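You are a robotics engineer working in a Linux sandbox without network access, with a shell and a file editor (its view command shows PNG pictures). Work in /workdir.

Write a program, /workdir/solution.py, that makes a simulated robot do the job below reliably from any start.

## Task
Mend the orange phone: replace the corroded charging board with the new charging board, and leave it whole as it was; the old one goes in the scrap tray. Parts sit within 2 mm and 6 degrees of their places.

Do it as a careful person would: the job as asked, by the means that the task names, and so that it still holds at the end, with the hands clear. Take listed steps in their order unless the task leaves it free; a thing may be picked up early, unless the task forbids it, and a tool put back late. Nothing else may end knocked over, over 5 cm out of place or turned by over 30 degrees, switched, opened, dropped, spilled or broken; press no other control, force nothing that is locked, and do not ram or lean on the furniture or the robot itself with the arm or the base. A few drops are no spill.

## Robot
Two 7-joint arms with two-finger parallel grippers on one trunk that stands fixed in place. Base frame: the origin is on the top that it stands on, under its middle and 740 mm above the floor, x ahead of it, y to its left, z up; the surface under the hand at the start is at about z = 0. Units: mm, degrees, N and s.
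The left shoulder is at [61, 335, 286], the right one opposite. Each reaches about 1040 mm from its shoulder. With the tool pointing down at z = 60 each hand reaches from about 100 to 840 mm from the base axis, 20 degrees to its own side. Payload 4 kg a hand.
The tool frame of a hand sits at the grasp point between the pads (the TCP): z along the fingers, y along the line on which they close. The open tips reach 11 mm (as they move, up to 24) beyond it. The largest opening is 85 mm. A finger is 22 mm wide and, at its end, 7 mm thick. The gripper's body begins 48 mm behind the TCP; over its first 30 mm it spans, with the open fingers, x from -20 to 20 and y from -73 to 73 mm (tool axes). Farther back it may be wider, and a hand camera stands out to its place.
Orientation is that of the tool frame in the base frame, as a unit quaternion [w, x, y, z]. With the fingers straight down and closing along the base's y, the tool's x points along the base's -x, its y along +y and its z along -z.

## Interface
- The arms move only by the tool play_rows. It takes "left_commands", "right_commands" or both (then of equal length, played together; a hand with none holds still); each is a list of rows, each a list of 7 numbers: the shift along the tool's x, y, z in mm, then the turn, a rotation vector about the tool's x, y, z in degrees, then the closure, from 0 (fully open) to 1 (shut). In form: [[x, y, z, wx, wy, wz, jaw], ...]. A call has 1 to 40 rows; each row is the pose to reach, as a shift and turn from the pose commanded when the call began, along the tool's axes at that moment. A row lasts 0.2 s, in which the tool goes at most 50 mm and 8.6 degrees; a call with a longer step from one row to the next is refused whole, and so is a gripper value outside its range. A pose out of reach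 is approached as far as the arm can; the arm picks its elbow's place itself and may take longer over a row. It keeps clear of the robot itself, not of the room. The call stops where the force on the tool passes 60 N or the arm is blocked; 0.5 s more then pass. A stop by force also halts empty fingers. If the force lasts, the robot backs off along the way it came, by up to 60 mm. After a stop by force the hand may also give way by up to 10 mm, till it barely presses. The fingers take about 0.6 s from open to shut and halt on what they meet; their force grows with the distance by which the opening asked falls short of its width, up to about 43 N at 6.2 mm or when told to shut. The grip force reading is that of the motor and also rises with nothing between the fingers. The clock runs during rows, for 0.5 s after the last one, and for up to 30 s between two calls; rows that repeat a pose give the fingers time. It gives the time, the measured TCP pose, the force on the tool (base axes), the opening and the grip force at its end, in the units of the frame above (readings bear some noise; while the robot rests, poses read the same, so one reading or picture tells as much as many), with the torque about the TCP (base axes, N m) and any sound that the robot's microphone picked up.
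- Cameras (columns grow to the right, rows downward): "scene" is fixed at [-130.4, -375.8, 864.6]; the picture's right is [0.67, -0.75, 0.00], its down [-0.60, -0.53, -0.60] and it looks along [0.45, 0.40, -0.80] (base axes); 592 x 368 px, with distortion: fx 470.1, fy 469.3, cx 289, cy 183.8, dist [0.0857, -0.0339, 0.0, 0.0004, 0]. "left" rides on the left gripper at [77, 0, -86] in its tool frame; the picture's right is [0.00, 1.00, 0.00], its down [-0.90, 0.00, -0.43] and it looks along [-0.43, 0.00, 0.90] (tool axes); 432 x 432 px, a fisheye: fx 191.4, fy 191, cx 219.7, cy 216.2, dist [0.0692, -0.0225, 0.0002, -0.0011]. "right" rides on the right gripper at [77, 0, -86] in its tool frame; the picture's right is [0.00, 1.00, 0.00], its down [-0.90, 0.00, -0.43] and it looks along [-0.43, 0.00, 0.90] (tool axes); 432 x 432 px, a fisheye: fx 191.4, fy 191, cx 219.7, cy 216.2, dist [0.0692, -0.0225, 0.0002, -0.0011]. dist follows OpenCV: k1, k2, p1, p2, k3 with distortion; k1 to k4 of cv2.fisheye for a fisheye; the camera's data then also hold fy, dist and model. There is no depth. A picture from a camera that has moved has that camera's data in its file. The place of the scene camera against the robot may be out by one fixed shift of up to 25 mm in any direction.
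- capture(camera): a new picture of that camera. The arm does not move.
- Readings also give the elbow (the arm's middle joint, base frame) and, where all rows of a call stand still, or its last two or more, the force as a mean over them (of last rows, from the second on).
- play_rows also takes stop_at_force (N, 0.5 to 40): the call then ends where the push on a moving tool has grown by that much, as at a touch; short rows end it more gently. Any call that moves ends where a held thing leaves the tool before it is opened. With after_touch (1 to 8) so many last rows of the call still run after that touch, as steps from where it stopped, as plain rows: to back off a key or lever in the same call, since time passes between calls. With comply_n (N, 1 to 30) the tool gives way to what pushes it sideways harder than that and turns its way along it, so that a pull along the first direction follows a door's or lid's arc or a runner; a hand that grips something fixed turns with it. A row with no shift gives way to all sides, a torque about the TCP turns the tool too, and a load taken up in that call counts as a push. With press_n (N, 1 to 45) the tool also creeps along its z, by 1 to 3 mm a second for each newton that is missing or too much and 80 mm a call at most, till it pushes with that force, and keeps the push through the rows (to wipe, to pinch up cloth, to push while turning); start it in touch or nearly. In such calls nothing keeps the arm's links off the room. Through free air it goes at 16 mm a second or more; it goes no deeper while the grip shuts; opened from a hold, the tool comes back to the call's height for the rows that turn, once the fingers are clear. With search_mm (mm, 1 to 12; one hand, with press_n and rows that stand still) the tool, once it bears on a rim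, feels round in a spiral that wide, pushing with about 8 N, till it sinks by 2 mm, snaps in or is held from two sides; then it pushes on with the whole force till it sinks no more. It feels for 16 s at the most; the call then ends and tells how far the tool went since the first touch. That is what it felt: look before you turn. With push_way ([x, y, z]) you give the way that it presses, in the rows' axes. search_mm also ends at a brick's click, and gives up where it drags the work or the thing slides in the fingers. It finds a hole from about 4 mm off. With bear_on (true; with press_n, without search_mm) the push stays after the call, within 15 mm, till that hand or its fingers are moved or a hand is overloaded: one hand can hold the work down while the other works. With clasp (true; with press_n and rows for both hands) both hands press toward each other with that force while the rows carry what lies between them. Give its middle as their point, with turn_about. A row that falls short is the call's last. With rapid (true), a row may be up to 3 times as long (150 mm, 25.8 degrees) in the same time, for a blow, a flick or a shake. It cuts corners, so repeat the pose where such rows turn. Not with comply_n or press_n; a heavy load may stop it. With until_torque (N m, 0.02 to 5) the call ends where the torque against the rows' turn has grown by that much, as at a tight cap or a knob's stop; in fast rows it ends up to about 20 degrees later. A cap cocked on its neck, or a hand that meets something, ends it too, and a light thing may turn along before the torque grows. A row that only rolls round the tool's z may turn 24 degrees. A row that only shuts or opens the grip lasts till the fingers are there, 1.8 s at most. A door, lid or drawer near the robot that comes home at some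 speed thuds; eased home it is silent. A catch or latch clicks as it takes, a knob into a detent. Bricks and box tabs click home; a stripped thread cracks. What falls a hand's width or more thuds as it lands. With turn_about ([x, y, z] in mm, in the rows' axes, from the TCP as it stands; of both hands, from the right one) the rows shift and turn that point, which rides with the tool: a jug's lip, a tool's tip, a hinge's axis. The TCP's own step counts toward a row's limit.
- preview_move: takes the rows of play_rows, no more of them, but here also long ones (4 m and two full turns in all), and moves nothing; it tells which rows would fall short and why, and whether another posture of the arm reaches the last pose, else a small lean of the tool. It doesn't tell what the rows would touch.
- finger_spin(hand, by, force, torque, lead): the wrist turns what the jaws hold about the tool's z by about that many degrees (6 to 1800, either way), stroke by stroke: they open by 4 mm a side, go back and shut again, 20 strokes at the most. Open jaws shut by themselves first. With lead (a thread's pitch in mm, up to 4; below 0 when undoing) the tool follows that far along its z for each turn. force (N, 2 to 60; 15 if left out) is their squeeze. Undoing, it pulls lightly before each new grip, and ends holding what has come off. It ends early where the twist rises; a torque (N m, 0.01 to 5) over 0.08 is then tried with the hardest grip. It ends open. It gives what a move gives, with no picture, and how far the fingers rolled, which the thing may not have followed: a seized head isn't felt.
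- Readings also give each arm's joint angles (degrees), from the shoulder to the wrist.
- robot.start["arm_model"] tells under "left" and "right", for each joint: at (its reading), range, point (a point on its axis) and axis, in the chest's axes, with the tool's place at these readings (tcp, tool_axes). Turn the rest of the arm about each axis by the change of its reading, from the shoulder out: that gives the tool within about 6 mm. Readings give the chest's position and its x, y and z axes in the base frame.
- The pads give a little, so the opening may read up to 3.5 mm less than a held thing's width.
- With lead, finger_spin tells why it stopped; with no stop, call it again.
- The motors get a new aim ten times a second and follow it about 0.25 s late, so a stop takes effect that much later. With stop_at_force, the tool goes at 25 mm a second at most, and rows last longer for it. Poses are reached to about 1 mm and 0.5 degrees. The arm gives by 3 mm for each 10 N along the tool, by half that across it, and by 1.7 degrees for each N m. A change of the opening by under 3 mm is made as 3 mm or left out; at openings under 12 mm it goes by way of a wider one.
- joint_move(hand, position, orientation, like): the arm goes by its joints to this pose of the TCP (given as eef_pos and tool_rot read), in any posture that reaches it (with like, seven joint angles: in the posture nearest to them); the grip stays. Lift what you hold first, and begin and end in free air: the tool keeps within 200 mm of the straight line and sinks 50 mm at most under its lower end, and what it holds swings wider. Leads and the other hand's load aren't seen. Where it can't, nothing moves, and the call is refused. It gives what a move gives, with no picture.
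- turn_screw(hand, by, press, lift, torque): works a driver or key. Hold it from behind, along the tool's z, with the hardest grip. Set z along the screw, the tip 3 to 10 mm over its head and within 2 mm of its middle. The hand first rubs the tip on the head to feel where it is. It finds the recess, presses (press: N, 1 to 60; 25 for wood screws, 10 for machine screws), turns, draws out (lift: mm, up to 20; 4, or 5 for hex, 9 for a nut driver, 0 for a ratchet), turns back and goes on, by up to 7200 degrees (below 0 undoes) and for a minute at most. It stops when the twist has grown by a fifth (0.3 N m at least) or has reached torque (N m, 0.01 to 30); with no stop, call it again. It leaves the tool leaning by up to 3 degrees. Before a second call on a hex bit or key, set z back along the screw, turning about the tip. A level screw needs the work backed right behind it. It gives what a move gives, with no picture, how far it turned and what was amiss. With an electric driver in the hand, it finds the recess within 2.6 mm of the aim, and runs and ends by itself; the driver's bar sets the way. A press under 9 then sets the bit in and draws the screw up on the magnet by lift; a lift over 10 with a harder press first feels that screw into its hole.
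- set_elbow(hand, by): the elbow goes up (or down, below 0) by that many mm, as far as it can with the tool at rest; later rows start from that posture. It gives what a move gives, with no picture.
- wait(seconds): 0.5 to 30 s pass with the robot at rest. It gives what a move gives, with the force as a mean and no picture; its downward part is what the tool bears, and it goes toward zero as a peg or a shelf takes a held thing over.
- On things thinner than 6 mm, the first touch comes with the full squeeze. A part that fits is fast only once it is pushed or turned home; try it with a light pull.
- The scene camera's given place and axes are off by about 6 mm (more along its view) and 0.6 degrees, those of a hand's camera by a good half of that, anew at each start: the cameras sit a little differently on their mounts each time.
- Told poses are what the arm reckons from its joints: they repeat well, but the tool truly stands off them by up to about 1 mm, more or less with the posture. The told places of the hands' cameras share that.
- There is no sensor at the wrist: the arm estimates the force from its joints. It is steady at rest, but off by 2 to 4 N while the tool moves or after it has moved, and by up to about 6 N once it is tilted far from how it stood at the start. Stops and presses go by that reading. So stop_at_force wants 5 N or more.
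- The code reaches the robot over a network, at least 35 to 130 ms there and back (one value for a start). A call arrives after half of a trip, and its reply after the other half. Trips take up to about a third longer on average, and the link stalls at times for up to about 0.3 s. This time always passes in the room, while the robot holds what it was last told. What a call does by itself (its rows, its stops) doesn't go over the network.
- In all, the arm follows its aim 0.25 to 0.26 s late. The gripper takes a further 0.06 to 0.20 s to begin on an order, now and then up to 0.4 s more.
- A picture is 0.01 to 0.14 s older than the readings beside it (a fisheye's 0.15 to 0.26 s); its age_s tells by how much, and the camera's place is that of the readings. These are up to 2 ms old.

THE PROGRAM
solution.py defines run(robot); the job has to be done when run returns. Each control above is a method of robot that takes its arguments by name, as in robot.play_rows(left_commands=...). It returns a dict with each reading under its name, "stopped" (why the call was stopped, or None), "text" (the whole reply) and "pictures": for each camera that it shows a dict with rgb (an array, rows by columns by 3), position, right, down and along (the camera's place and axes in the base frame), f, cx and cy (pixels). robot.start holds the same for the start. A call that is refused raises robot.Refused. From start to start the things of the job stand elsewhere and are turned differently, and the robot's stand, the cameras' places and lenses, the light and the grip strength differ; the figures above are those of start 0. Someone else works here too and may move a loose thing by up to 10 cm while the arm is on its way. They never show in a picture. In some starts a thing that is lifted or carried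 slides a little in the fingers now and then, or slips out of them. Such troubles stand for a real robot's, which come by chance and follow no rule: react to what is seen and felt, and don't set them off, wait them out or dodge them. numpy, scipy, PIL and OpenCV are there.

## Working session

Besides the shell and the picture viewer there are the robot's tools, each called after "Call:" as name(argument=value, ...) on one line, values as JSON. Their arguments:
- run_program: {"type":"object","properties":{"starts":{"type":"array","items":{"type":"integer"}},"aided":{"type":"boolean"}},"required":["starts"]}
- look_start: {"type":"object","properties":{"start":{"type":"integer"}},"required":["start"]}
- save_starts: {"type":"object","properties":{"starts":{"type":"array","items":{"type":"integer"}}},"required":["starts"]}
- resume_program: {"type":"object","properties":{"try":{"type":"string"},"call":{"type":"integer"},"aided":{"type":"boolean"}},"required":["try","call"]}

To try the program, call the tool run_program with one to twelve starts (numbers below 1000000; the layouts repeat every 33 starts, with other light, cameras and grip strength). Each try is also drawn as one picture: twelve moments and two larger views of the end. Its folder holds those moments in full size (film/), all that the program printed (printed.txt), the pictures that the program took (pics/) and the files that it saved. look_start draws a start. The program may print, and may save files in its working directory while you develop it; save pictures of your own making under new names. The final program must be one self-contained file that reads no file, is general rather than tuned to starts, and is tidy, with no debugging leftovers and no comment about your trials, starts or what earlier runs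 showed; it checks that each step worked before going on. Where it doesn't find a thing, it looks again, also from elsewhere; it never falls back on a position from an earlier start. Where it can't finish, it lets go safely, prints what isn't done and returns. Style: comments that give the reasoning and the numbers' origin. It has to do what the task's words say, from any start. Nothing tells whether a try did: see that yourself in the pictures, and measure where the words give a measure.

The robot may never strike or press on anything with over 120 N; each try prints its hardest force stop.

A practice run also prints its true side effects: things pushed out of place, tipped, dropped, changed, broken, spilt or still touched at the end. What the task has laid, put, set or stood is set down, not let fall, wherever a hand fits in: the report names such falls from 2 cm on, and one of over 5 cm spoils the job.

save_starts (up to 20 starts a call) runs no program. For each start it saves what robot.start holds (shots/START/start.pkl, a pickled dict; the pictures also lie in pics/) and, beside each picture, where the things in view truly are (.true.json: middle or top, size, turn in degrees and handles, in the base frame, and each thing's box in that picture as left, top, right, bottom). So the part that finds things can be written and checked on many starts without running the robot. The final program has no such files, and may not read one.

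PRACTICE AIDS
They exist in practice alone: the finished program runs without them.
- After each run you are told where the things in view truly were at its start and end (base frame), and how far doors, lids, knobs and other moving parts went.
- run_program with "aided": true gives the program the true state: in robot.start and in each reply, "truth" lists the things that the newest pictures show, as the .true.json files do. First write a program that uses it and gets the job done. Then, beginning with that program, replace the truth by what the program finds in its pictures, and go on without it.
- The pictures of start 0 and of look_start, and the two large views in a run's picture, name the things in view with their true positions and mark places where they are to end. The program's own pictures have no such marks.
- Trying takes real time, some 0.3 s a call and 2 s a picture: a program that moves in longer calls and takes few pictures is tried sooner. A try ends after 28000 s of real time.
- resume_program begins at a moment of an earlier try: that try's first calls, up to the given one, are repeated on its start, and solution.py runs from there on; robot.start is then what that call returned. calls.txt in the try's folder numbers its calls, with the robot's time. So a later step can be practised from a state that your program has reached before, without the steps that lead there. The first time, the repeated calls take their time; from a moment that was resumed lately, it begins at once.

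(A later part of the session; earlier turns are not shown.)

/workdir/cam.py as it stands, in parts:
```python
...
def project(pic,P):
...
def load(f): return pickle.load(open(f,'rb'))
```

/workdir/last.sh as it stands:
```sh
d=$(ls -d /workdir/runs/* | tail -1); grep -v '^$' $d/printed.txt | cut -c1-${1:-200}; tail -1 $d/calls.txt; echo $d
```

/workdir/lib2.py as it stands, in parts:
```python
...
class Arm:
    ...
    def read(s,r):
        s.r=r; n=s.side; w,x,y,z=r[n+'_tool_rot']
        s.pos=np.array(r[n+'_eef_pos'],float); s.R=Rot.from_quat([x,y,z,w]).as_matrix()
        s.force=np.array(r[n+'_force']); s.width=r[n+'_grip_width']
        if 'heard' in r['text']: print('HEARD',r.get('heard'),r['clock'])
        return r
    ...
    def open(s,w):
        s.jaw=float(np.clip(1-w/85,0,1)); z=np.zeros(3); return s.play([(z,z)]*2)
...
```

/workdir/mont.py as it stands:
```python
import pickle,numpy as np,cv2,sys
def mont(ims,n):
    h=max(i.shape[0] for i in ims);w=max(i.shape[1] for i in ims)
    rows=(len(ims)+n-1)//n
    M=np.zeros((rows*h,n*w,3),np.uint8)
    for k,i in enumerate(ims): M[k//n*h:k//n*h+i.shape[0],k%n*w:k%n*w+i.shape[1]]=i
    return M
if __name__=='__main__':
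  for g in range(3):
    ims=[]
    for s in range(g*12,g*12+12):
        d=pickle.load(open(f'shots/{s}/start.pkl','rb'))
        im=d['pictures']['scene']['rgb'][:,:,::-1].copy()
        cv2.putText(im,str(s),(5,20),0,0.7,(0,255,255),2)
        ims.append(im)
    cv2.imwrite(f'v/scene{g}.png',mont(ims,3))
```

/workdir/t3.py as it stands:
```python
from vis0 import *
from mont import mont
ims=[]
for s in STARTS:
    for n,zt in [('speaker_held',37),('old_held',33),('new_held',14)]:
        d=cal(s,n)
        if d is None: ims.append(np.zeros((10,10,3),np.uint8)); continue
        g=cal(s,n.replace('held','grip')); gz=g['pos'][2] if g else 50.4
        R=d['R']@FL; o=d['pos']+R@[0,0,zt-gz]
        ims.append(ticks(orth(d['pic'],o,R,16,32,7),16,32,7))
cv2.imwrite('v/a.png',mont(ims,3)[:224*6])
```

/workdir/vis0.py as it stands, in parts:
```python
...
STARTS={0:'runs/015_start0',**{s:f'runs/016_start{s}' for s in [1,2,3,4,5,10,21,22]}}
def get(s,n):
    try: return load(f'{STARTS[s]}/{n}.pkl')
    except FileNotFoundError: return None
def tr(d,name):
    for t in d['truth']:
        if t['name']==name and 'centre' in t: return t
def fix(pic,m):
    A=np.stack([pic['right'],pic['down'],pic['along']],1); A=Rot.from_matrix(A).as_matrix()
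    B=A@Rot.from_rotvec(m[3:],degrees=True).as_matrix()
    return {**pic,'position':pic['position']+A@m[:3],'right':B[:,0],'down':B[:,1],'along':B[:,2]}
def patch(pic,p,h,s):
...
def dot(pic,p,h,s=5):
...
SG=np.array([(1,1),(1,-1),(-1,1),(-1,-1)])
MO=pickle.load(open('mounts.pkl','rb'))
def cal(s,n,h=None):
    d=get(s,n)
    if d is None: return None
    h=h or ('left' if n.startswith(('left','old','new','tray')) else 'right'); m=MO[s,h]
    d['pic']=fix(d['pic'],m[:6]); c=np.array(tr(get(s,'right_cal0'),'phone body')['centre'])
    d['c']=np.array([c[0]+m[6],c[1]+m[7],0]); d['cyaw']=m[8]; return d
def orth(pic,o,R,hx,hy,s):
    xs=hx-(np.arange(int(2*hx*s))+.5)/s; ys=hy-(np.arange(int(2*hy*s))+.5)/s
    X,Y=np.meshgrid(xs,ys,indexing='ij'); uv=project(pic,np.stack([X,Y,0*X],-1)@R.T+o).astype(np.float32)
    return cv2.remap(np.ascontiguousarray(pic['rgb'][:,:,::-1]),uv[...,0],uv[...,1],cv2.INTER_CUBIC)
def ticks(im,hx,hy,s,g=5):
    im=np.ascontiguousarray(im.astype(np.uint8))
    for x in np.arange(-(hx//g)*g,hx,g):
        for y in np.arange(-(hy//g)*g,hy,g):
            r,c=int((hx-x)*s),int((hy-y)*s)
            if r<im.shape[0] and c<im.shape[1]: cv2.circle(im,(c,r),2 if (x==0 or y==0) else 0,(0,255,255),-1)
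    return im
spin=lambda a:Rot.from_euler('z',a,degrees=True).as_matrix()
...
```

```bash
cd /workdir && sh last.sh 200
```

```text
cover grip [187.2 -40.6  50.9] F [-1.7 -1.4 -1.5] w 58.1 its 0
HEARD pop 32.0
lifted [186.6 -40.1  69. ] F [ 0.7  0.7 -3.2] w 58.1 its 0
put [ 54.7 166.   22.8] F [ 1.1 -0.3 -1.8] w 58.1 its 0
coil grip [178.  -40.   55.2] F [ 0.2 -0.9  0.9] w 48.0 its 5
lifted [178.2 -40.4  72.9] F [-0.4 -1.1 -3.1] w 48.0 its 5
put [312.  110.1  21.2] F [ 0.9 -0.7 -0.2] w 48.0 its 5
   T {'name': 'coil plate', 'centre': [312.0, 111.0, 1.0], 'size': [48.0, 88.0, 2.0], 'yaw': 0.0, 'tilt': 0, 'foot_top_z': [0.0, 2.0]}
mat [311.7 111.1  20.3] F [-0.3  0.1 -0.2] w 51.9 its 1
flat grip coil plate [312.2 112.   22.5] F [0.8 0.6 4.6] w 45.5 its 1
lift [311.8 111.5  35.6] F [-1.5 -2.2 -3.4] w 45.1 its 1
   T {'name': 'coil plate', 'centre': [311.0, 110.0, 1.0], 'size': [48.0, 88.0, 2.0], 'yaw': 0.0, 'tilt': 0, 'foot_top_z': [0.0, 2.0]}
speaker grip [142.  -40.1  54.9] F [ 1.2 -0.1 -0.6] w 48.0 its 2
lifted [142.2 -39.3  73.2] F [-2.2  2.1 -2.1] w 48.0 its 2
put [3.143e+02 1.000e-01 2.520e+01] F [-2.  -0.4 -3.6] w 48.0 its 2
   T {'name': 'loudspeaker box', 'centre': [315.0, 0.0, 2.0], 'size': [48.0, 12.0, 4.0], 'yaw': 0.0, 'tilt': 0, 'foot_top_z': [0.0, 4.0]}
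mat [315.5   0.6  24.5] F [ 0.6 -1.4 -0.5] w 52.8 its 3
flat grip loudspeaker box [315.4   0.5  25.3] F [-1.  -0.7  1.1] w 44.9 its 3
lift [ 3.156e+02 -1.000e-01  3.980e+01] F [ 1.1  0.9 -2.1] w 44.9 its 3
   T {'name': 'loudspeaker box', 'centre': [315.0, 0.0, 2.0], 'size': [48.0, 12.0, 4.0], 'yaw': 0.0, 'tilt': 0, 'foot_top_z': [0.0, 4.0]}
   T {'name': 'new charging board', 'centre': [76.0, -189.0, 15.0], 'size': [46.0, 20.0, 4.0], 'yaw': -72.0, 'tilt': 0, 'foot_top_z': [13.0, 17.0]}
new grip [  79.8 -187.4   31.1] F [0.2 0.6 1.1] w 46.0 its 0
lifted [  79.5 -187.2   67.2] F [-0.5  0.7  0.2] w 46.0 its 0
put [ 160.1 -150.8   21.8] F [ 0.2 -0.1  1.1] w 46.0 its 0
   T {'name': 'new charging board', 'centre': [155.0, -151.0, 2.0], 'size': [46.0, 20.0, 4.0], 'yaw': -90.0, 'tilt': 0, 'foot_top_z': [0.0, 4.0]}
mat [ 154.8 -151.4   21. ] F [0.1 2.1 1.2] w 50.4 its 0
flat grip new charging board [ 155.3 -151.8   23.1] F [0.3 1.1 5.2] w 43.6 its 0
lift [ 155.5 -151.3   35.9] F [-0.3  1.1  0.6] w 43.1 its 0
   T {'name': 'new charging board', 'centre': [156.0, -151.0, 2.0], 'size': [46.0, 20.0, 4.0], 'yaw': -90.0, 'tilt': 0, 'foot_top_z': [0.0, 4.0]}
   T {'name': 'new charging board', 'centre': [156.0, -151.0, 2.0], 'size': [46.0, 20.0, 4.0], 'yaw': -90.0, 'tilt': 0, 'foot_top_z': [0.0, 4.0]}
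mat [ 160.2 -151.3   21.1] F [0.4 1.1 1.1] w 50.4 its 1
flat grip new charging board [ 160.2 -151.9   23.1] F [1.6 1.  4.7] w 43.1 its 1
lift [ 159.7 -151.1   36.3] F [1.1 1.1 1. ] w 43.1 its 1
   T {'name': 'new charging board', 'centre': [155.0, -151.0, 2.0], 'size': [46.0, 20.0, 4.0], 'yaw': -90.0, 'tilt': 0, 'foot_top_z': [0.0, 4.0]}
   T {'name': 'new charging board', 'centre': [155.0, -151.0, 2.0], 'size': [46.0, 20.0, 4.0], 'yaw': -90.0, 'tilt': 0, 'foot_top_z': [0.0, 4.0]}
mat [ 148.2 -151.4   25.5] F [0.6 2.2 1.4] w 16.7 its 3
flat grip new charging board [ 148.2 -151.3   25.7] F [0.8 2.2 0.7] w 9.2 its 3
lift [ 148.  -150.7   40.5] F [2.5 0.  0.8] w 9.2 its 3
   T {'name': 'new charging board', 'centre': [155.0, -151.0, 17.0], 'size': [46.0, 20.0, 4.0], 'yaw': -91.0, 'tilt': 0, 'foot_top_z': [15.0, 19.0]}
   T {'name': 'new charging board', 'centre': [119.0, -153.0, 2.0], 'size': [46.0, 20.0, 4.0], 'yaw': -89.0, 'tilt': 0, 'foot_top_z': [0.0, 4.0]}
149 220.4 s capture
/workdir/runs/018_start3
```

```bash
cd /workdir && cat > t4.py <<'E'
from vis0 import *
from mont import mont
ims=[]
for s in STARTS:
    for n in ['left_mid','new_far','new_view']:
        d=cal(s,n)
        if d is None: continue
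        t=tr(d,'new charging board')
        if t is None: continue
        ims.append(orth(d['pic'],np.array([*t['centre'][:2],14]),spin(t['yaw']+90),30,36,3))
ims=ims[:21]
for f,N in [('runs/017_start3/fell.pkl','new charging board'),('runs/018_start3/fell.pkl','new charging board'),('runs/018_start3/edge0held.pkl','new charging board'),('runs/016_start2/new_far.pkl','corroded charging board'),('runs/016_start2/new_view.pkl','corroded charging board'),('runs/016_start3/new_far.pkl','corroded charging board'),('runs/016_start4/new_far.pkl','corroded charging board')]:
    d=load(f); t=tr(d,N); print(t)
    if t: ims.append(orth(d['pic'],np.array(t['centre']),spin(t['yaw']+90),30,36,3))
cv2.imwrite('v/a.png',mont(ims,7))
E
python t4.py
```

```text
{'name': 'new charging board', 'centre': [161.0, -124.0, 2.0], 'size': [46.0, 20.0, 4.0], 'yaw': -88.0, 'tilt': 0, 'foot_top_z': [0.0, 4.0]}
{'name': 'new charging board', 'centre': [119.0, -153.0, 2.0], 'size': [46.0, 20.0, 4.0], 'yaw': -89.0, 'tilt': 0, 'foot_top_z': [0.0, 4.0]}
{'name': 'new charging board', 'centre': [156.0, -151.0, 2.0], 'size': [46.0, 20.0, 4.0], 'yaw': -90.0, 'tilt': 0, 'foot_top_z': [0.0, 4.0]}
{'name': 'corroded charging board', 'centre': [123.0, -184.0, 13.0], 'size': [46.0, 20.0, 4.0], 'yaw': -98.0, 'tilt': 180, 'foot_top_z': [11.0, 15.0]}
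{'name': 'corroded charging board', 'centre': [123.0, -184.0, 13.0], 'size': [46.0, 20.0, 4.0], 'yaw': -98.0, 'tilt': 180, 'foot_top_z': [11.0, 15.0]}
{'name': 'corroded charging board', 'centre': [232.0, -215.0, 6.0], 'size': [46.0, 20.0, 4.0], 'yaw': -90.0, 'tilt': 0, 'foot_top_z': [4.0, 8.0]}
{'name': 'corroded charging board', 'centre': [233.0, -215.0, 6.0], 'size': [46.0, 20.0, 4.0], 'yaw': -90.0, 'tilt': 0, 'foot_top_z': [4.0, 8.0]}
```

View /workdir/v/a.png

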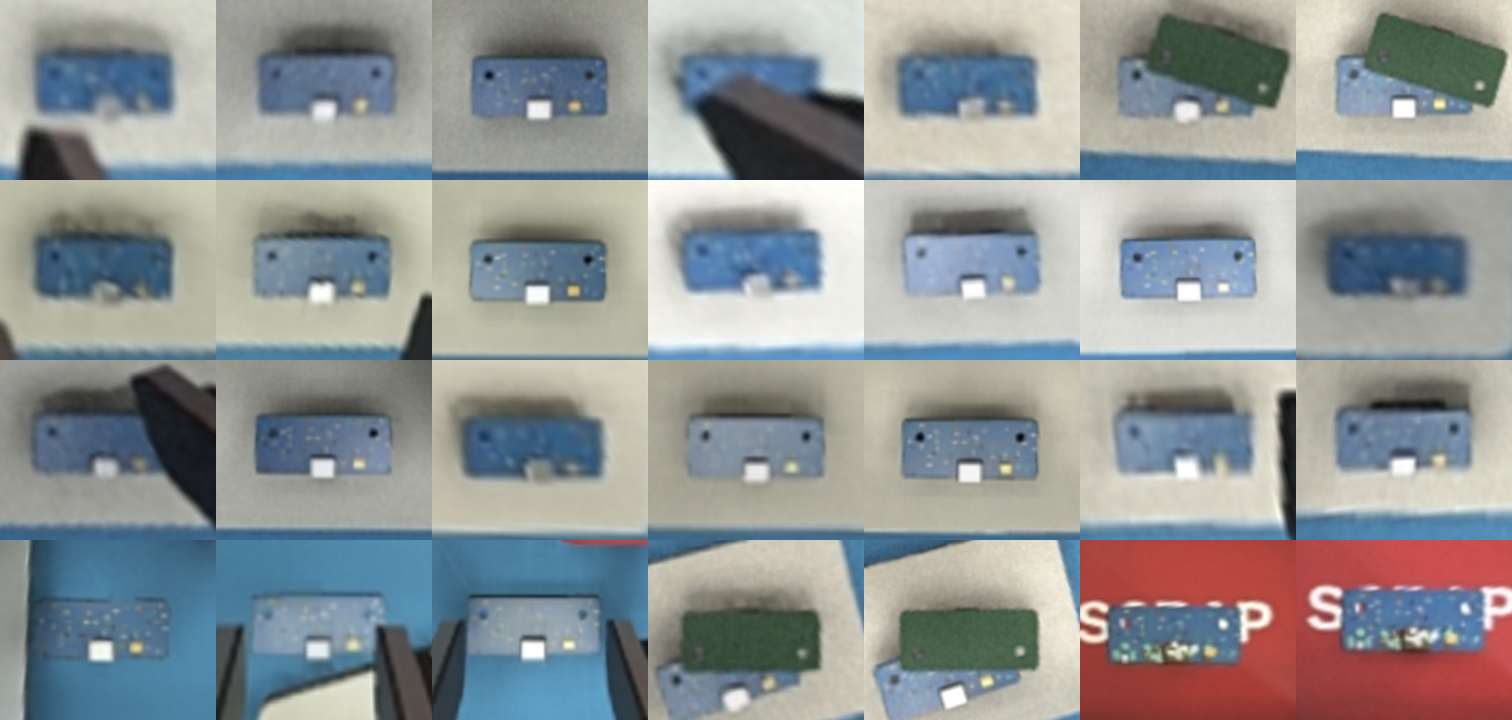

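```bash
cd /workdir && cat > t5.py <<'E'
from vis0 import *
from mont import mont
ims=[]
for f in ['017_start3/right_roll0','017_start3/right_jaw46','017_start3/right_jaw20','017_start3/right_jaw0','017_start3/left_jaw46','017_start3/left_jaw0','016_start2/new_held','016_start5/tray','016_start10/left_high']:
    d=load(f'runs/{f}.pkl'); im=d['pic']['rgb'][::-1,::-1,::-1][70:210,120:310].astype(np.float32)/255
    ims.append(cv2.resize((im**.6*255).astype(np.uint8),None,fx=2.8,fy=2.8,interpolation=cv2.INTER_CUBIC))
cv2.imwrite('v/a.png',mont(ims,3))
E
python t5.py
```

```text
(no output)
```

View /workdir/v/a.png

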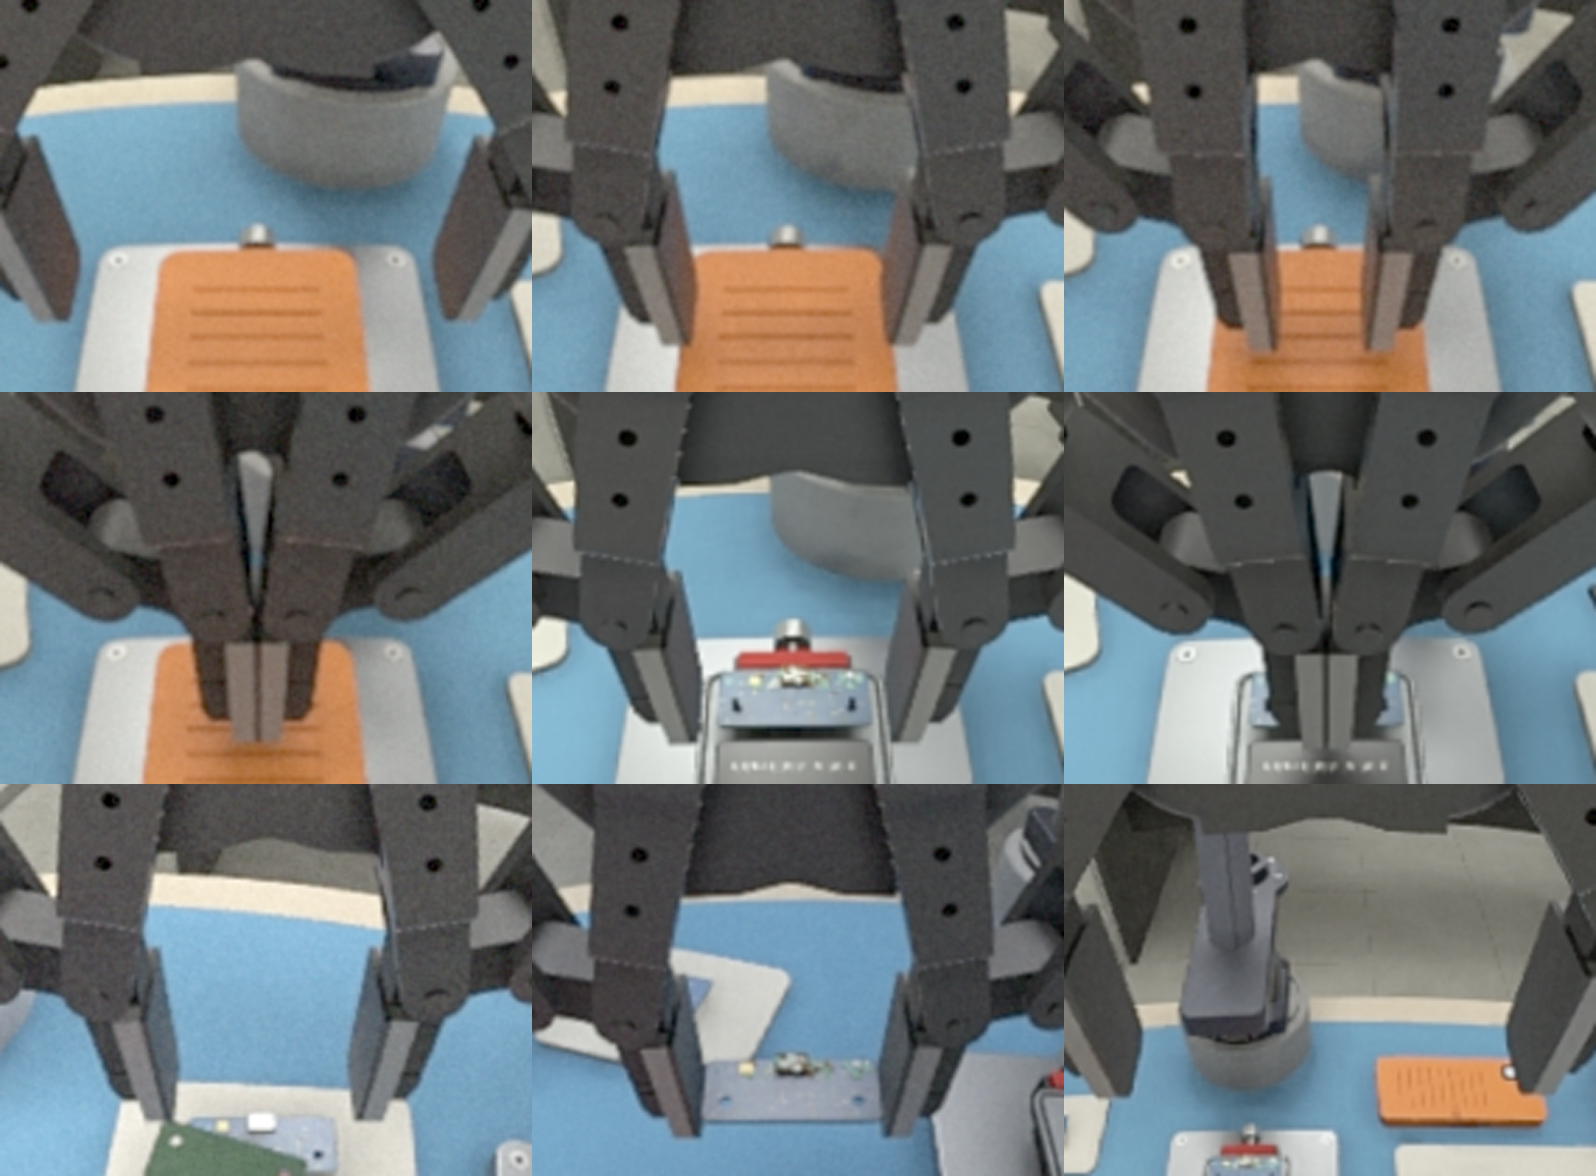

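```bash
cd /workdir && cat > t6.py <<'E'
from vis0 import *
from mont import mont
ims=[]
for s in [0,1,2,3,4,5,10,21]:
  for h in ('right','left'):
    d=cal(s,h+'_cal0')
    R=d['R']@np.array([[0,0,1],[0,1,0],[-1,0,0]]).T.T  # x'=-z tool, y'=y, z'=x
    R=np.stack([-d['R'][:,2],d['R'][:,1],d['R'][:,0]],1)
    im=orth(d['pic'],d['pos']+d['R']@[19.5,0,-55],R,30,55,3.5)
    ims.append(ticks((im/255.)**.5*255,30,55,3.5,10))
cv2.imwrite('v/a.png',mont(ims,4))
E
python t6.py
```

```text
(no output)
```

View /workdir/v/a.png

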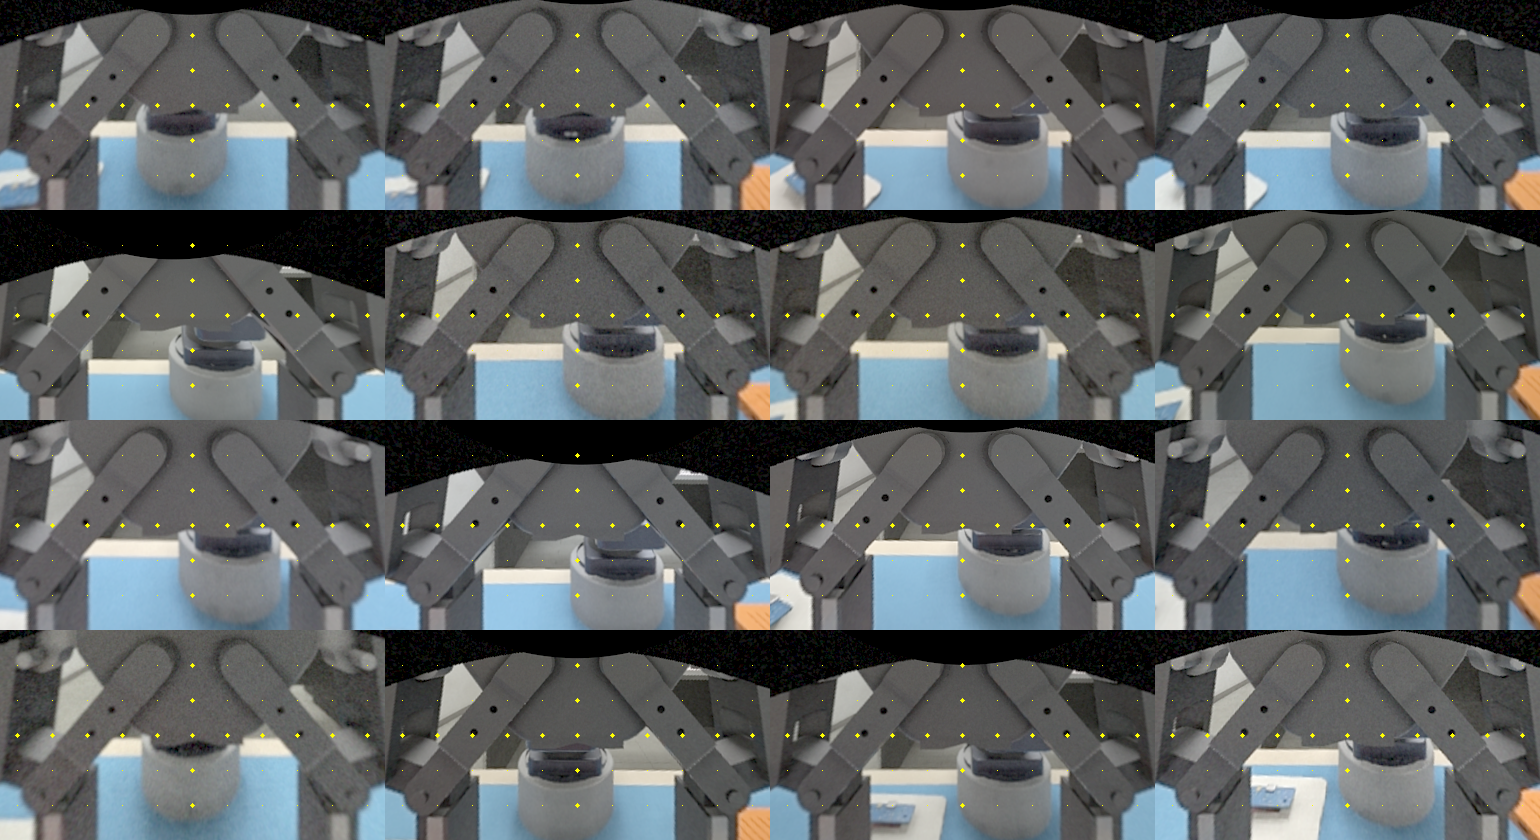

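```bash
cd /workdir && cat > t7.py <<'E'
from vis0 import *
from scipy.optimize._numdiff import approx_derivative
from scipy.sparse import lil_matrix
def dot2(pic,o,R,h,ring,sig,s=5):
    g=np.arange(-(h+6)*s,(h+6)*s+1)/s; X,Y=np.meshgrid(g,g,indexing='ij')
    uv=project(pic,np.stack([X,Y,0*X],-1)@R.T+o).astype(np.float32)
    g=np.log(cv2.remap(pic['rgb'].astype(np.float32).mean(2),uv[...,0],uv[...,1],cv2.INTER_CUBIC).clip(0)+10)
    g=cv2.GaussianBlur(g,(0,0),sig*s); r=np.full_like(g,9)
    for a in np.arange(8)*np.pi/4: r=np.minimum(r,np.roll(g,(round(ring*s*np.cos(a)),round(ring*s*np.sin(a))),(0,1)))
    r=(r-g)[6*s:-6*s,6*s:-6*s]; i,j=np.unravel_index(r.argmax(),r.shape)
    D=(cv2.GaussianBlur(g,(0,0),1.3*s)-g)[6*s:-6*s,6*s:-6*s]
    i0,j0=max(i-4,1),max(j-4,1); W=D[i0:min(i+5,len(D)-1),j0:min(j+5,len(D)-1)]
    a,b=np.unravel_index(W.argmax(),W.shape); a+=i0;b+=j0
    f=lambda l,m,n:np.clip(.5*(l-n)/min(l-2*m+n,-1e-9),-1,1)
    return o+R@[-h+(a+f(*D[a-1:a+2,b]))/s,-h+(b+f(*D[a,b-1:b+2]))/s,0],r.max()
keys=[(s,h) for s in STARTS for h in('right','left')]
obs=[];dots=[]
D0=np.array([[19.5,24,-62.5],[19.5,29.5,-55.7]])
for k,(s,h) in enumerate(keys):
    c=np.array(tr(get(s,'right_cal0'),'phone body')['centre'])
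    for n in ['mid','cal0','cal1','cal2','cal3']:
        d=get(s,f'{h}_{n}')
        for i,g in enumerate(SG):
            p,r=dot(d['pic'],[c[0]+86*g[0],c[1]+52*g[1],9],11)
            if r>0.04: obs.append((k,d['pic'],g,project(d['pic'],p),c,n,r))
        e=cal(s,f'{h}_{n}'); R=d['R'][:,[1,2,0]]
        for i in range(2):
            for sg in (1,-1):
                p,r=dot2(e['pic'],d['pos']+d['R']@(D0[i]*[1,sg,1]),R,3,1.8,.5)
                if r>.1: dots.append((k,d,i,sg,project(e['pic'],p),r))
print(len(obs),len(dots),np.percentile([o[-1] for o in dots],[0,10,50]))
NG=8
def res(x):
    a,b,z=x[:3]; M=x[NG:].reshape(-1,11); out=[]
    for k,pic,g,uv,c,n,r in obs:
        m=M[k]; q=Rot.from_rotvec([m[9],m[10],m[8]],degrees=True).apply([g[0]*a,g[1]*b,0])
        out.append(project(fix(pic,m[:6]),q+[c[0]+m[6],c[1]+m[7],z])-uv)
    for k,d,i,sg,uv,r in dots:
        out.append(project(fix(d['pic'],M[k,:6]),d['pos']+d['R']@[x[3],sg*x[4+2*i],x[5+2*i]])-uv)
    return np.concatenate(out+[(M/[30,30,30,3,3,3,10,10,2,.5,.5]).ravel()])
x=np.r_[87,52,8.3,19.5,24,-62.5,29.5,-55.7,np.zeros(11*len(keys))]
N=len(obs)+len(dots); S=lil_matrix((2*N+11*len(keys),len(x)))
for i,o in enumerate(obs+dots): S[2*i:2*i+2,:NG]=1; S[2*i:2*i+2,NG+11*o[0]:NG+11+11*o[0]]=1
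for i in range(11*len(keys)): S[2*N+i,NG+i]=1
for _ in range(6):
    J=approx_derivative(res,x,abs_step=1e-4,sparsity=S).toarray(); r=res(x); w=1/np.sqrt(1+(r/0.4)**2)
    x=x-np.linalg.lstsq(J*w[:,None],r*w,rcond=None)[0]
np.set_printoptions(precision=2,suppress=True,linewidth=150)
e=res(x)[:2*N].reshape(-1,2); print(x[:NG],e[:len(obs)].std(0),e[len(obs):].std(0))
print('sd',np.sqrt(np.diag(np.linalg.inv(J.T@J)))[:NG+11]*.2)
for k,m in enumerate(x[NG:].reshape(-1,11)): print(keys[k],m,round(e[[o[0]==k for o in obs+dots]].std(),2))
print(x[NG:].reshape(-1,11).mean(0))
pickle.dump({k:m for k,m in zip(keys,x[NG:].reshape(-1,11))},open('mounts.pkl','wb'))
E
time python t7.py && python t3.py
```

```text
350 360 [0.65667057 0.90199986 1.04019034]
[ 86.94  51.99   8.56  14.35  26.01 -60.65  32.1  -53.51] [0.24 0.21] [1.18 0.72]
sd [0.05 0.03 1.21 0.22 0.09 1.21 0.11 1.21 0.15 0.52 1.09 0.04 0.08 0.08 0.09 0.07 0.1  0.07 0.06]
(0, 'right') [ 1.78  0.31  2.7  -0.53 -0.4   0.21 -1.1   0.15 -0.14  0.01  0.2 ] 1.07
(0, 'left') [-2.5  -0.7  -1.53 -0.03 -0.08  0.1   0.37  0.23 -0.   -0.05 -0.04] 0.4
(1, 'right') [ 4.97 -3.04 -0.92 -0.1  -0.39  0.4  -0.12  0.74 -0.22  0.08  0.05] 0.64
(1, 'left') [ 2.74  0.1   2.99  0.54  0.45  0.04 -0.1  -0.13 -0.01 -0.03 -0.07] 0.38
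(2, 'right') [ 3.77 -1.64 12.32 -0.   -0.08  0.49 -0.59 -0.88 -0.3  -0.11  0.07] 0.9
(2, 'left') [ 1.86 -3.42 -0.39 -0.19 -0.02  0.04 -0.27  0.14  0.14 -0.01  0.06] 0.32
(3, 'right') [-1.1  -0.88  0.74 -0.43  0.18  0.34  0.25 -1.58 -0.15 -0.11  0.01] 0.98
(3, 'left') [ 0.63  1.51 -0.88  0.33  0.32  0.22 -0.7   0.25  0.    0.03  0.03] 0.37
(4, 'right') [-0.39  0.27 -4.43 -0.16  0.62  0.42  0.77 -1.12 -0.2  -0.11 -0.05] 0.78
(4, 'left') [-1.29 -2.47 10.58 -0.07  0.35 -0.34 -0.33  0.15  0.22 -0.06 -0.01] 0.47
(5, 'right') [ 1.29  1.17  1.63 -0.38 -0.27  0.38 -1.19  0.52 -0.29 -0.01  0.31] 1.22
(5, 'left') [ 0.33  0.81 -9.53 -0.04  0.24  0.26  0.33  0.12 -0.04 -0.03  0.01] 0.33
(10, 'right') [ -0.98   2.52 -10.4   -0.12   0.05  -0.12   0.03   1.6    0.3    0.02  -0.02] 0.65
(10, 'left') [ 0.56 -2.01  5.94 -0.2   0.14  0.43 -0.32 -0.43 -0.09 -0.03 -0.12] 0.37
(21, 'right') [ 0.78 -2.63  6.71 -0.26 -0.31  0.19 -0.89  0.66 -0.16  0.05  0.19] 1.31
(21, 'left') [ 0.45  3.28  0.33  0.09  0.23 -0.15  0.64  0.25 -0.01 -0.   -0.1 ] 0.25
(22, 'right') [ 0.66  1.14 -2.01  0.17 -0.02  0.05  0.35  0.85  0.1   0.01 -0.02] 0.66
(22, 'left') [-2.05  3.81  0.16 -0.    0.46 -0.08  0.17  0.64  0.06  0.   -0.03] 0.34
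[ 0.64 -0.1   0.78 -0.08  0.08  0.16 -0.15  0.12 -0.04 -0.02  0.02]
real	0m39.495s
user	0m39.163s
sys	0m1.276s
```

View /workdir/v/a.png

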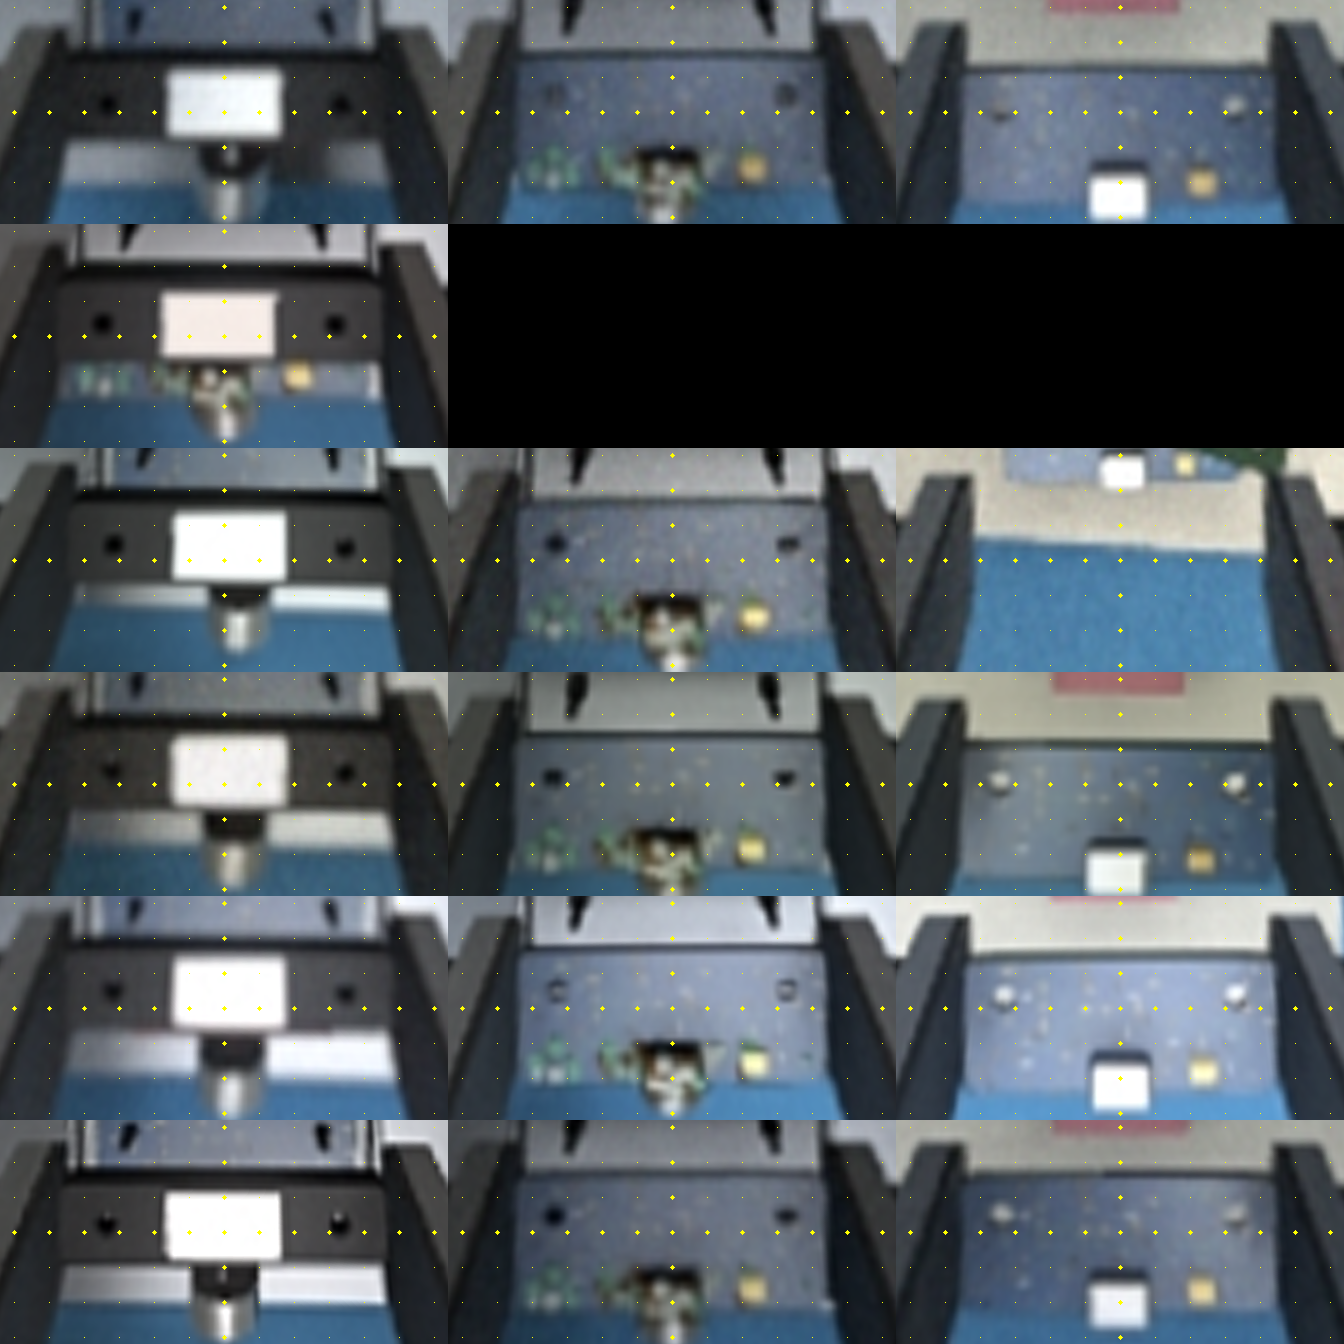

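```bash
cd /workdir && cat > t8.py <<'E'
from vis0 import *
np.set_printoptions(precision=2,suppress=True,linewidth=170)
for s in (5,3):
  for n in ['right_high','right_mid','right_cal0','right_cal1','right_cal2','right_cal3','cover_grip','speaker_held','speaker_over','speaker_hover','left_cal0','left_cal2','old_held']:
    d=get(s,n); p=d['pic']; A=np.stack([p['right'],p['down'],p['along']],1)
    B=d['R'].T@A
    if n=='right_high': B0=B
    print(s,n,d['R'].T@(p['position']-d['pos']),Rot.from_matrix(B@B0.T).as_rotvec(degrees=True),p['f'],p['fy'],p['cx'],p['cy'],p['dist'],d['w'])
E
python t8.py; cat runs/016_start5/pics/011_right.json | tr -d ' \n' | cut -c1-700
```

```text
5 right_high [ 75.27  -0.9  -85.55] [-0.  0. -0.] 191.4 191.0 219.7 216.2 [ 0.07 -0.02  0.   -0.  ] 85.0
5 right_mid [ 75.33  -1.05 -85.25] [-0.04  0.05 -0.07] 191.4 191.0 219.7 216.2 [ 0.07 -0.02  0.   -0.  ] 85.0
5 right_cal0 [ 75.33  -0.9  -84.95] [0.02 0.01 0.03] 191.4 191.0 219.7 216.2 [ 0.07 -0.02  0.   -0.  ] 85.0
5 right_cal1 [ 75.26  -0.85 -85.4 ] [ 0.01  0.08 -0.07] 191.4 191.0 219.7 216.2 [ 0.07 -0.02  0.   -0.  ] 85.0
5 right_cal2 [ 76.63  -1.76 -85.39] [0.04 0.1  0.01] 191.4 191.0 219.7 216.2 [ 0.07 -0.02  0.   -0.  ] 85.0
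5 right_cal3 [ 75.35   0.36 -85.3 ] [-0.11 -0.02 -0.12] 191.4 191.0 219.7 216.2 [ 0.07 -0.02  0.   -0.  ] 85.0
5 cover_grip [ 75.61  -1.14 -85.24] [-0.   -0.06  0.05] 191.4 191.0 219.7 216.2 [ 0.07 -0.02  0.   -0.  ] 58.1
5 speaker_held [ 75.53  -0.82 -85.35] [-0.06  0.02 -0.03] 191.4 191.0 219.7 216.2 [ 0.07 -0.02  0.   -0.  ] 47.9
5 speaker_over [ 75.26  -1.11 -85.51] [-0.01  0.08 -0.09] 191.4 191.0 219.7 216.2 [ 0.07 -0.02  0.   -0.  ] 47.9
5 speaker_hover [ 75.47  -0.86 -85.25] [-0.05 -0.07 -0.01] 191.4 191.0 219.7 216.2 [ 0.07 -0.02  0.   -0.  ] 47.9
5 left_cal0 [ 76.    -0.05 -83.5 ] [ 0.   -0.03 -0.08] 191.4 191.0 219.7 216.2 [ 0.07 -0.02  0.   -0.  ] 85.0
5 left_cal2 [ 75.98  -0.35 -83.5 ] [-0.05  0.1  -0.06] 191.4 191.0 219.7 216.2 [ 0.07 -0.02  0.   -0.  ] 85.0
5 old_held [ 76.27  -0.28 -83.15] [-0.03 -0.06 -0.03] 191.4 191.0 219.7 216.2 [ 0.07 -0.02  0.   -0.  ] 45.8
3 right_high [ 77.4    1.2  -85.21] [ 0. -0.  0.] 191.4 191.0 219.7 216.2 [ 0.07 -0.02  0.   -0.  ] 85.1
3 right_mid [ 77.64   1.44 -85.19] [ 0.03 -0.04  0.07] 191.4 191.0 219.7 216.2 [ 0.07 -0.02  0.   -0.  ] 85.1
3 right_cal0 [ 77.33   1.43 -85.16] [0.01 0.   0.06] 191.4 191.0 219.7 216.2 [ 0.07 -0.02  0.   -0.  ] 85.1
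3 right_cal1 [ 77.36   1.53 -85.51] [0.   0.09 0.07] 191.4 191.0 219.7 216.2 [ 0.07 -0.02  0.   -0.  ] 85.1
3 right_cal2 [ 75.99   1.38 -85.55] [ 0.08 -0.03  0.01] 191.4 191.0 219.7 216.2 [ 0.07 -0.02  0.   -0.  ] 85.1
3 right_cal3 [ 78.32   0.36 -85.03] [-0.12 -0.06  0.02] 191.4 191.0 219.7 216.2 [ 0.07 -0.02  0.   -0.  ] 85.1
3 cover_grip [ 77.37   1.57 -85.44] [0.07 0.03 0.06] 191.4 191.0 219.7 216.2 [ 0.07 -0.02  0.   -0.  ] 58.1
3 speaker_held [ 77.2    1.54 -85.21] [-0.09  0.06  0.08] 191.4 191.0 219.7 216.2 [ 0.07 -0.02  0.   -0.  ] 48.0
3 speaker_over [ 77.3    1.45 -85.2 ] [-0.01 -0.01  0.02] 191.4 191.0 219.7 216.2 [ 0.07 -0.02  0.   -0.  ] 48.0
3 speaker_hover [ 77.53   1.43 -85.25] [0.05 0.   0.07] 191.4 191.0 219.7 216.2 [ 0.07 -0.02  0.   -0.  ] 48.0
3 left_cal0 [ 76.26  -0.13 -85.71] [0.03 0.05 0.  ] 191.4 191.0 219.7 216.2 [ 0.07 -0.02  0.   -0.  ] 85.1
3 left_cal2 [ 76.69  -0.08 -85.67] [0.04 0.05 0.04] 191.4 191.0 219.7 216.2 [ 0.07 -0.02  0.   -0.  ] 85.1
3 old_held [ 76.53  -0.12 -85.55] [ 0.07 -0.01  0.06] 191.4 191.0 219.7 216.2 [ 0.07 -0.02  0.   -0.  ] 46.0
{"position":[212.4,-39.4,255.4],"right":[-0.0003,-1.0,-0.0001],"down":[-0.9019,0.0002,0.4318],"along":[-0.4318,0.0003,-0.9019],"f":191.4,"cx":219.7,"cy":216.2,"fy":191.0,"dist":[0.0692,-0.0225,0.0002,-0.0011],"model":"fisheye","age_s":0.187}
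```

```bash
cd /workdir && python - <<'E'
s=open('vis0.py').read()
s=s.replace("    try: return load(f'{STARTS[s]}/{n}.pkl')\n","    try: d=load(f'{STARTS[s]}/{n}.pkl'); d['pic']['tcp']=d['pos']; return d\n")
s=s.replace("'position':pic['position']+A@m[:3]","'position':pic['tcp']+B@(m[:3]+[0,-32.3,-110.8])")
open('vis0.py','w').write(s)
s=open('t7.py').read()
s=s.replace("e=cal(s,f'{h}_{n}'); R=","e={'pic':fix(d['pic'],MO[s,h][:6])}; R=").replace("R,3,1.8,.5)","R,3.4,1.8,.5)").replace("mounts.pkl","mounts2.pkl")
open('t7.py','w').write(s)
E
python t7.py && cp mounts2.pkl mounts.pkl && python t3.py
```

```text
350 360 [0.65919495 0.90798595 1.03648806]
[ 86.93  51.98   1.    16.27  25.26 -53.78  31.18 -46.85] [0.22 0.2 ] [0.16 0.18]
sd [0.05 0.03 1.2  0.24 0.1  1.2  0.13 1.2  0.04 0.52 1.08 0.04 0.07 0.08 0.09 0.07 0.1  0.07 0.06]
(0, 'right') [ 0.3  -1.84 10.14 -0.2  -0.34  0.22  0.11  0.08 -0.13 -0.03 -0.  ] 0.15
(0, 'left') [-2.77 -4.28  5.44 -0.13  0.06 -0.03  0.14 -0.09  0.18 -0.07  0.01] 0.18
(1, 'right') [ 3.32 -6.33  6.23 -0.11  0.    0.27 -0.   -0.09  0.05  0.01  0.1 ] 0.2
(1, 'left') [ 3.66 -4.39 10.25  0.47  0.54 -0.11 -0.14  0.08  0.16 -0.04 -0.01] 0.19
(2, 'right') [ 3.98 -4.99 19.67  0.05 -0.08  0.22 -0.31  0.24 -0.05 -0.05  0.07] 0.26
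(2, 'left') [ 1.58 -6.29  6.83 -0.11  0.15 -0.08  0.07  0.    0.31 -0.02  0.05] 0.19
(3, 'right') [-0.24 -3.97  8.14 -0.52 -0.07  0.18 -0.28 -0.43 -0.12 -0.01 -0.01] 0.18
(3, 'left') [ 0.95 -2.37  6.65  0.35  0.45  0.16 -0.44  0.08  0.11  0.    0.01] 0.14
(4, 'right') [ 1.41 -3.53  2.87 -0.27  0.41  0.08  0.31  0.    0.03 -0.01  0.02] 0.15
(4, 'left') [-0.57 -5.76 17.62 -0.1   0.48 -0.55 -0.11  0.04  0.44 -0.06  0.03] 0.22
(5, 'right') [-0.13 -0.97  9.59  0.    0.08  0.06  0.02  0.16  0.14 -0.05 -0.  ] 0.26
(5, 'left') [ 0.47 -2.88  0.21 -0.04  0.28  0.18  0.3   0.23  0.06 -0.05 -0.01] 0.17
(10, 'right') [-1.51 -1.02  0.17 -0.1   0.29 -0.1  -0.14  0.78  0.37 -0.01 -0.04] 0.2
(10, 'left') [ 0.59 -5.29 12.82 -0.22  0.06  0.55 -0.23 -0.37 -0.23 -0.06 -0.11] 0.2
(21, 'right') [-0.07 -5.17 14.48  0.12 -0.01 -0.1   0.55  0.41  0.22  0.   -0.02] 0.22
(21, 'left') [ 0.82 -0.83  7.6   0.01  0.36 -0.27  0.62  0.12  0.16 -0.02 -0.06] 0.16
(22, 'right') [-0.2  -3.18  5.38  0.13  0.16  0.17  0.23  0.04  0.05 -0.09 -0.01] 0.17
(22, 'left') [-0.87  0.28  7.4  -0.12  0.42 -0.13 -0.05  0.76  0.07  0.    0.02] 0.17
[ 0.6  -3.49  8.42 -0.04  0.18  0.04  0.04  0.11  0.1  -0.03  0.  ]
```

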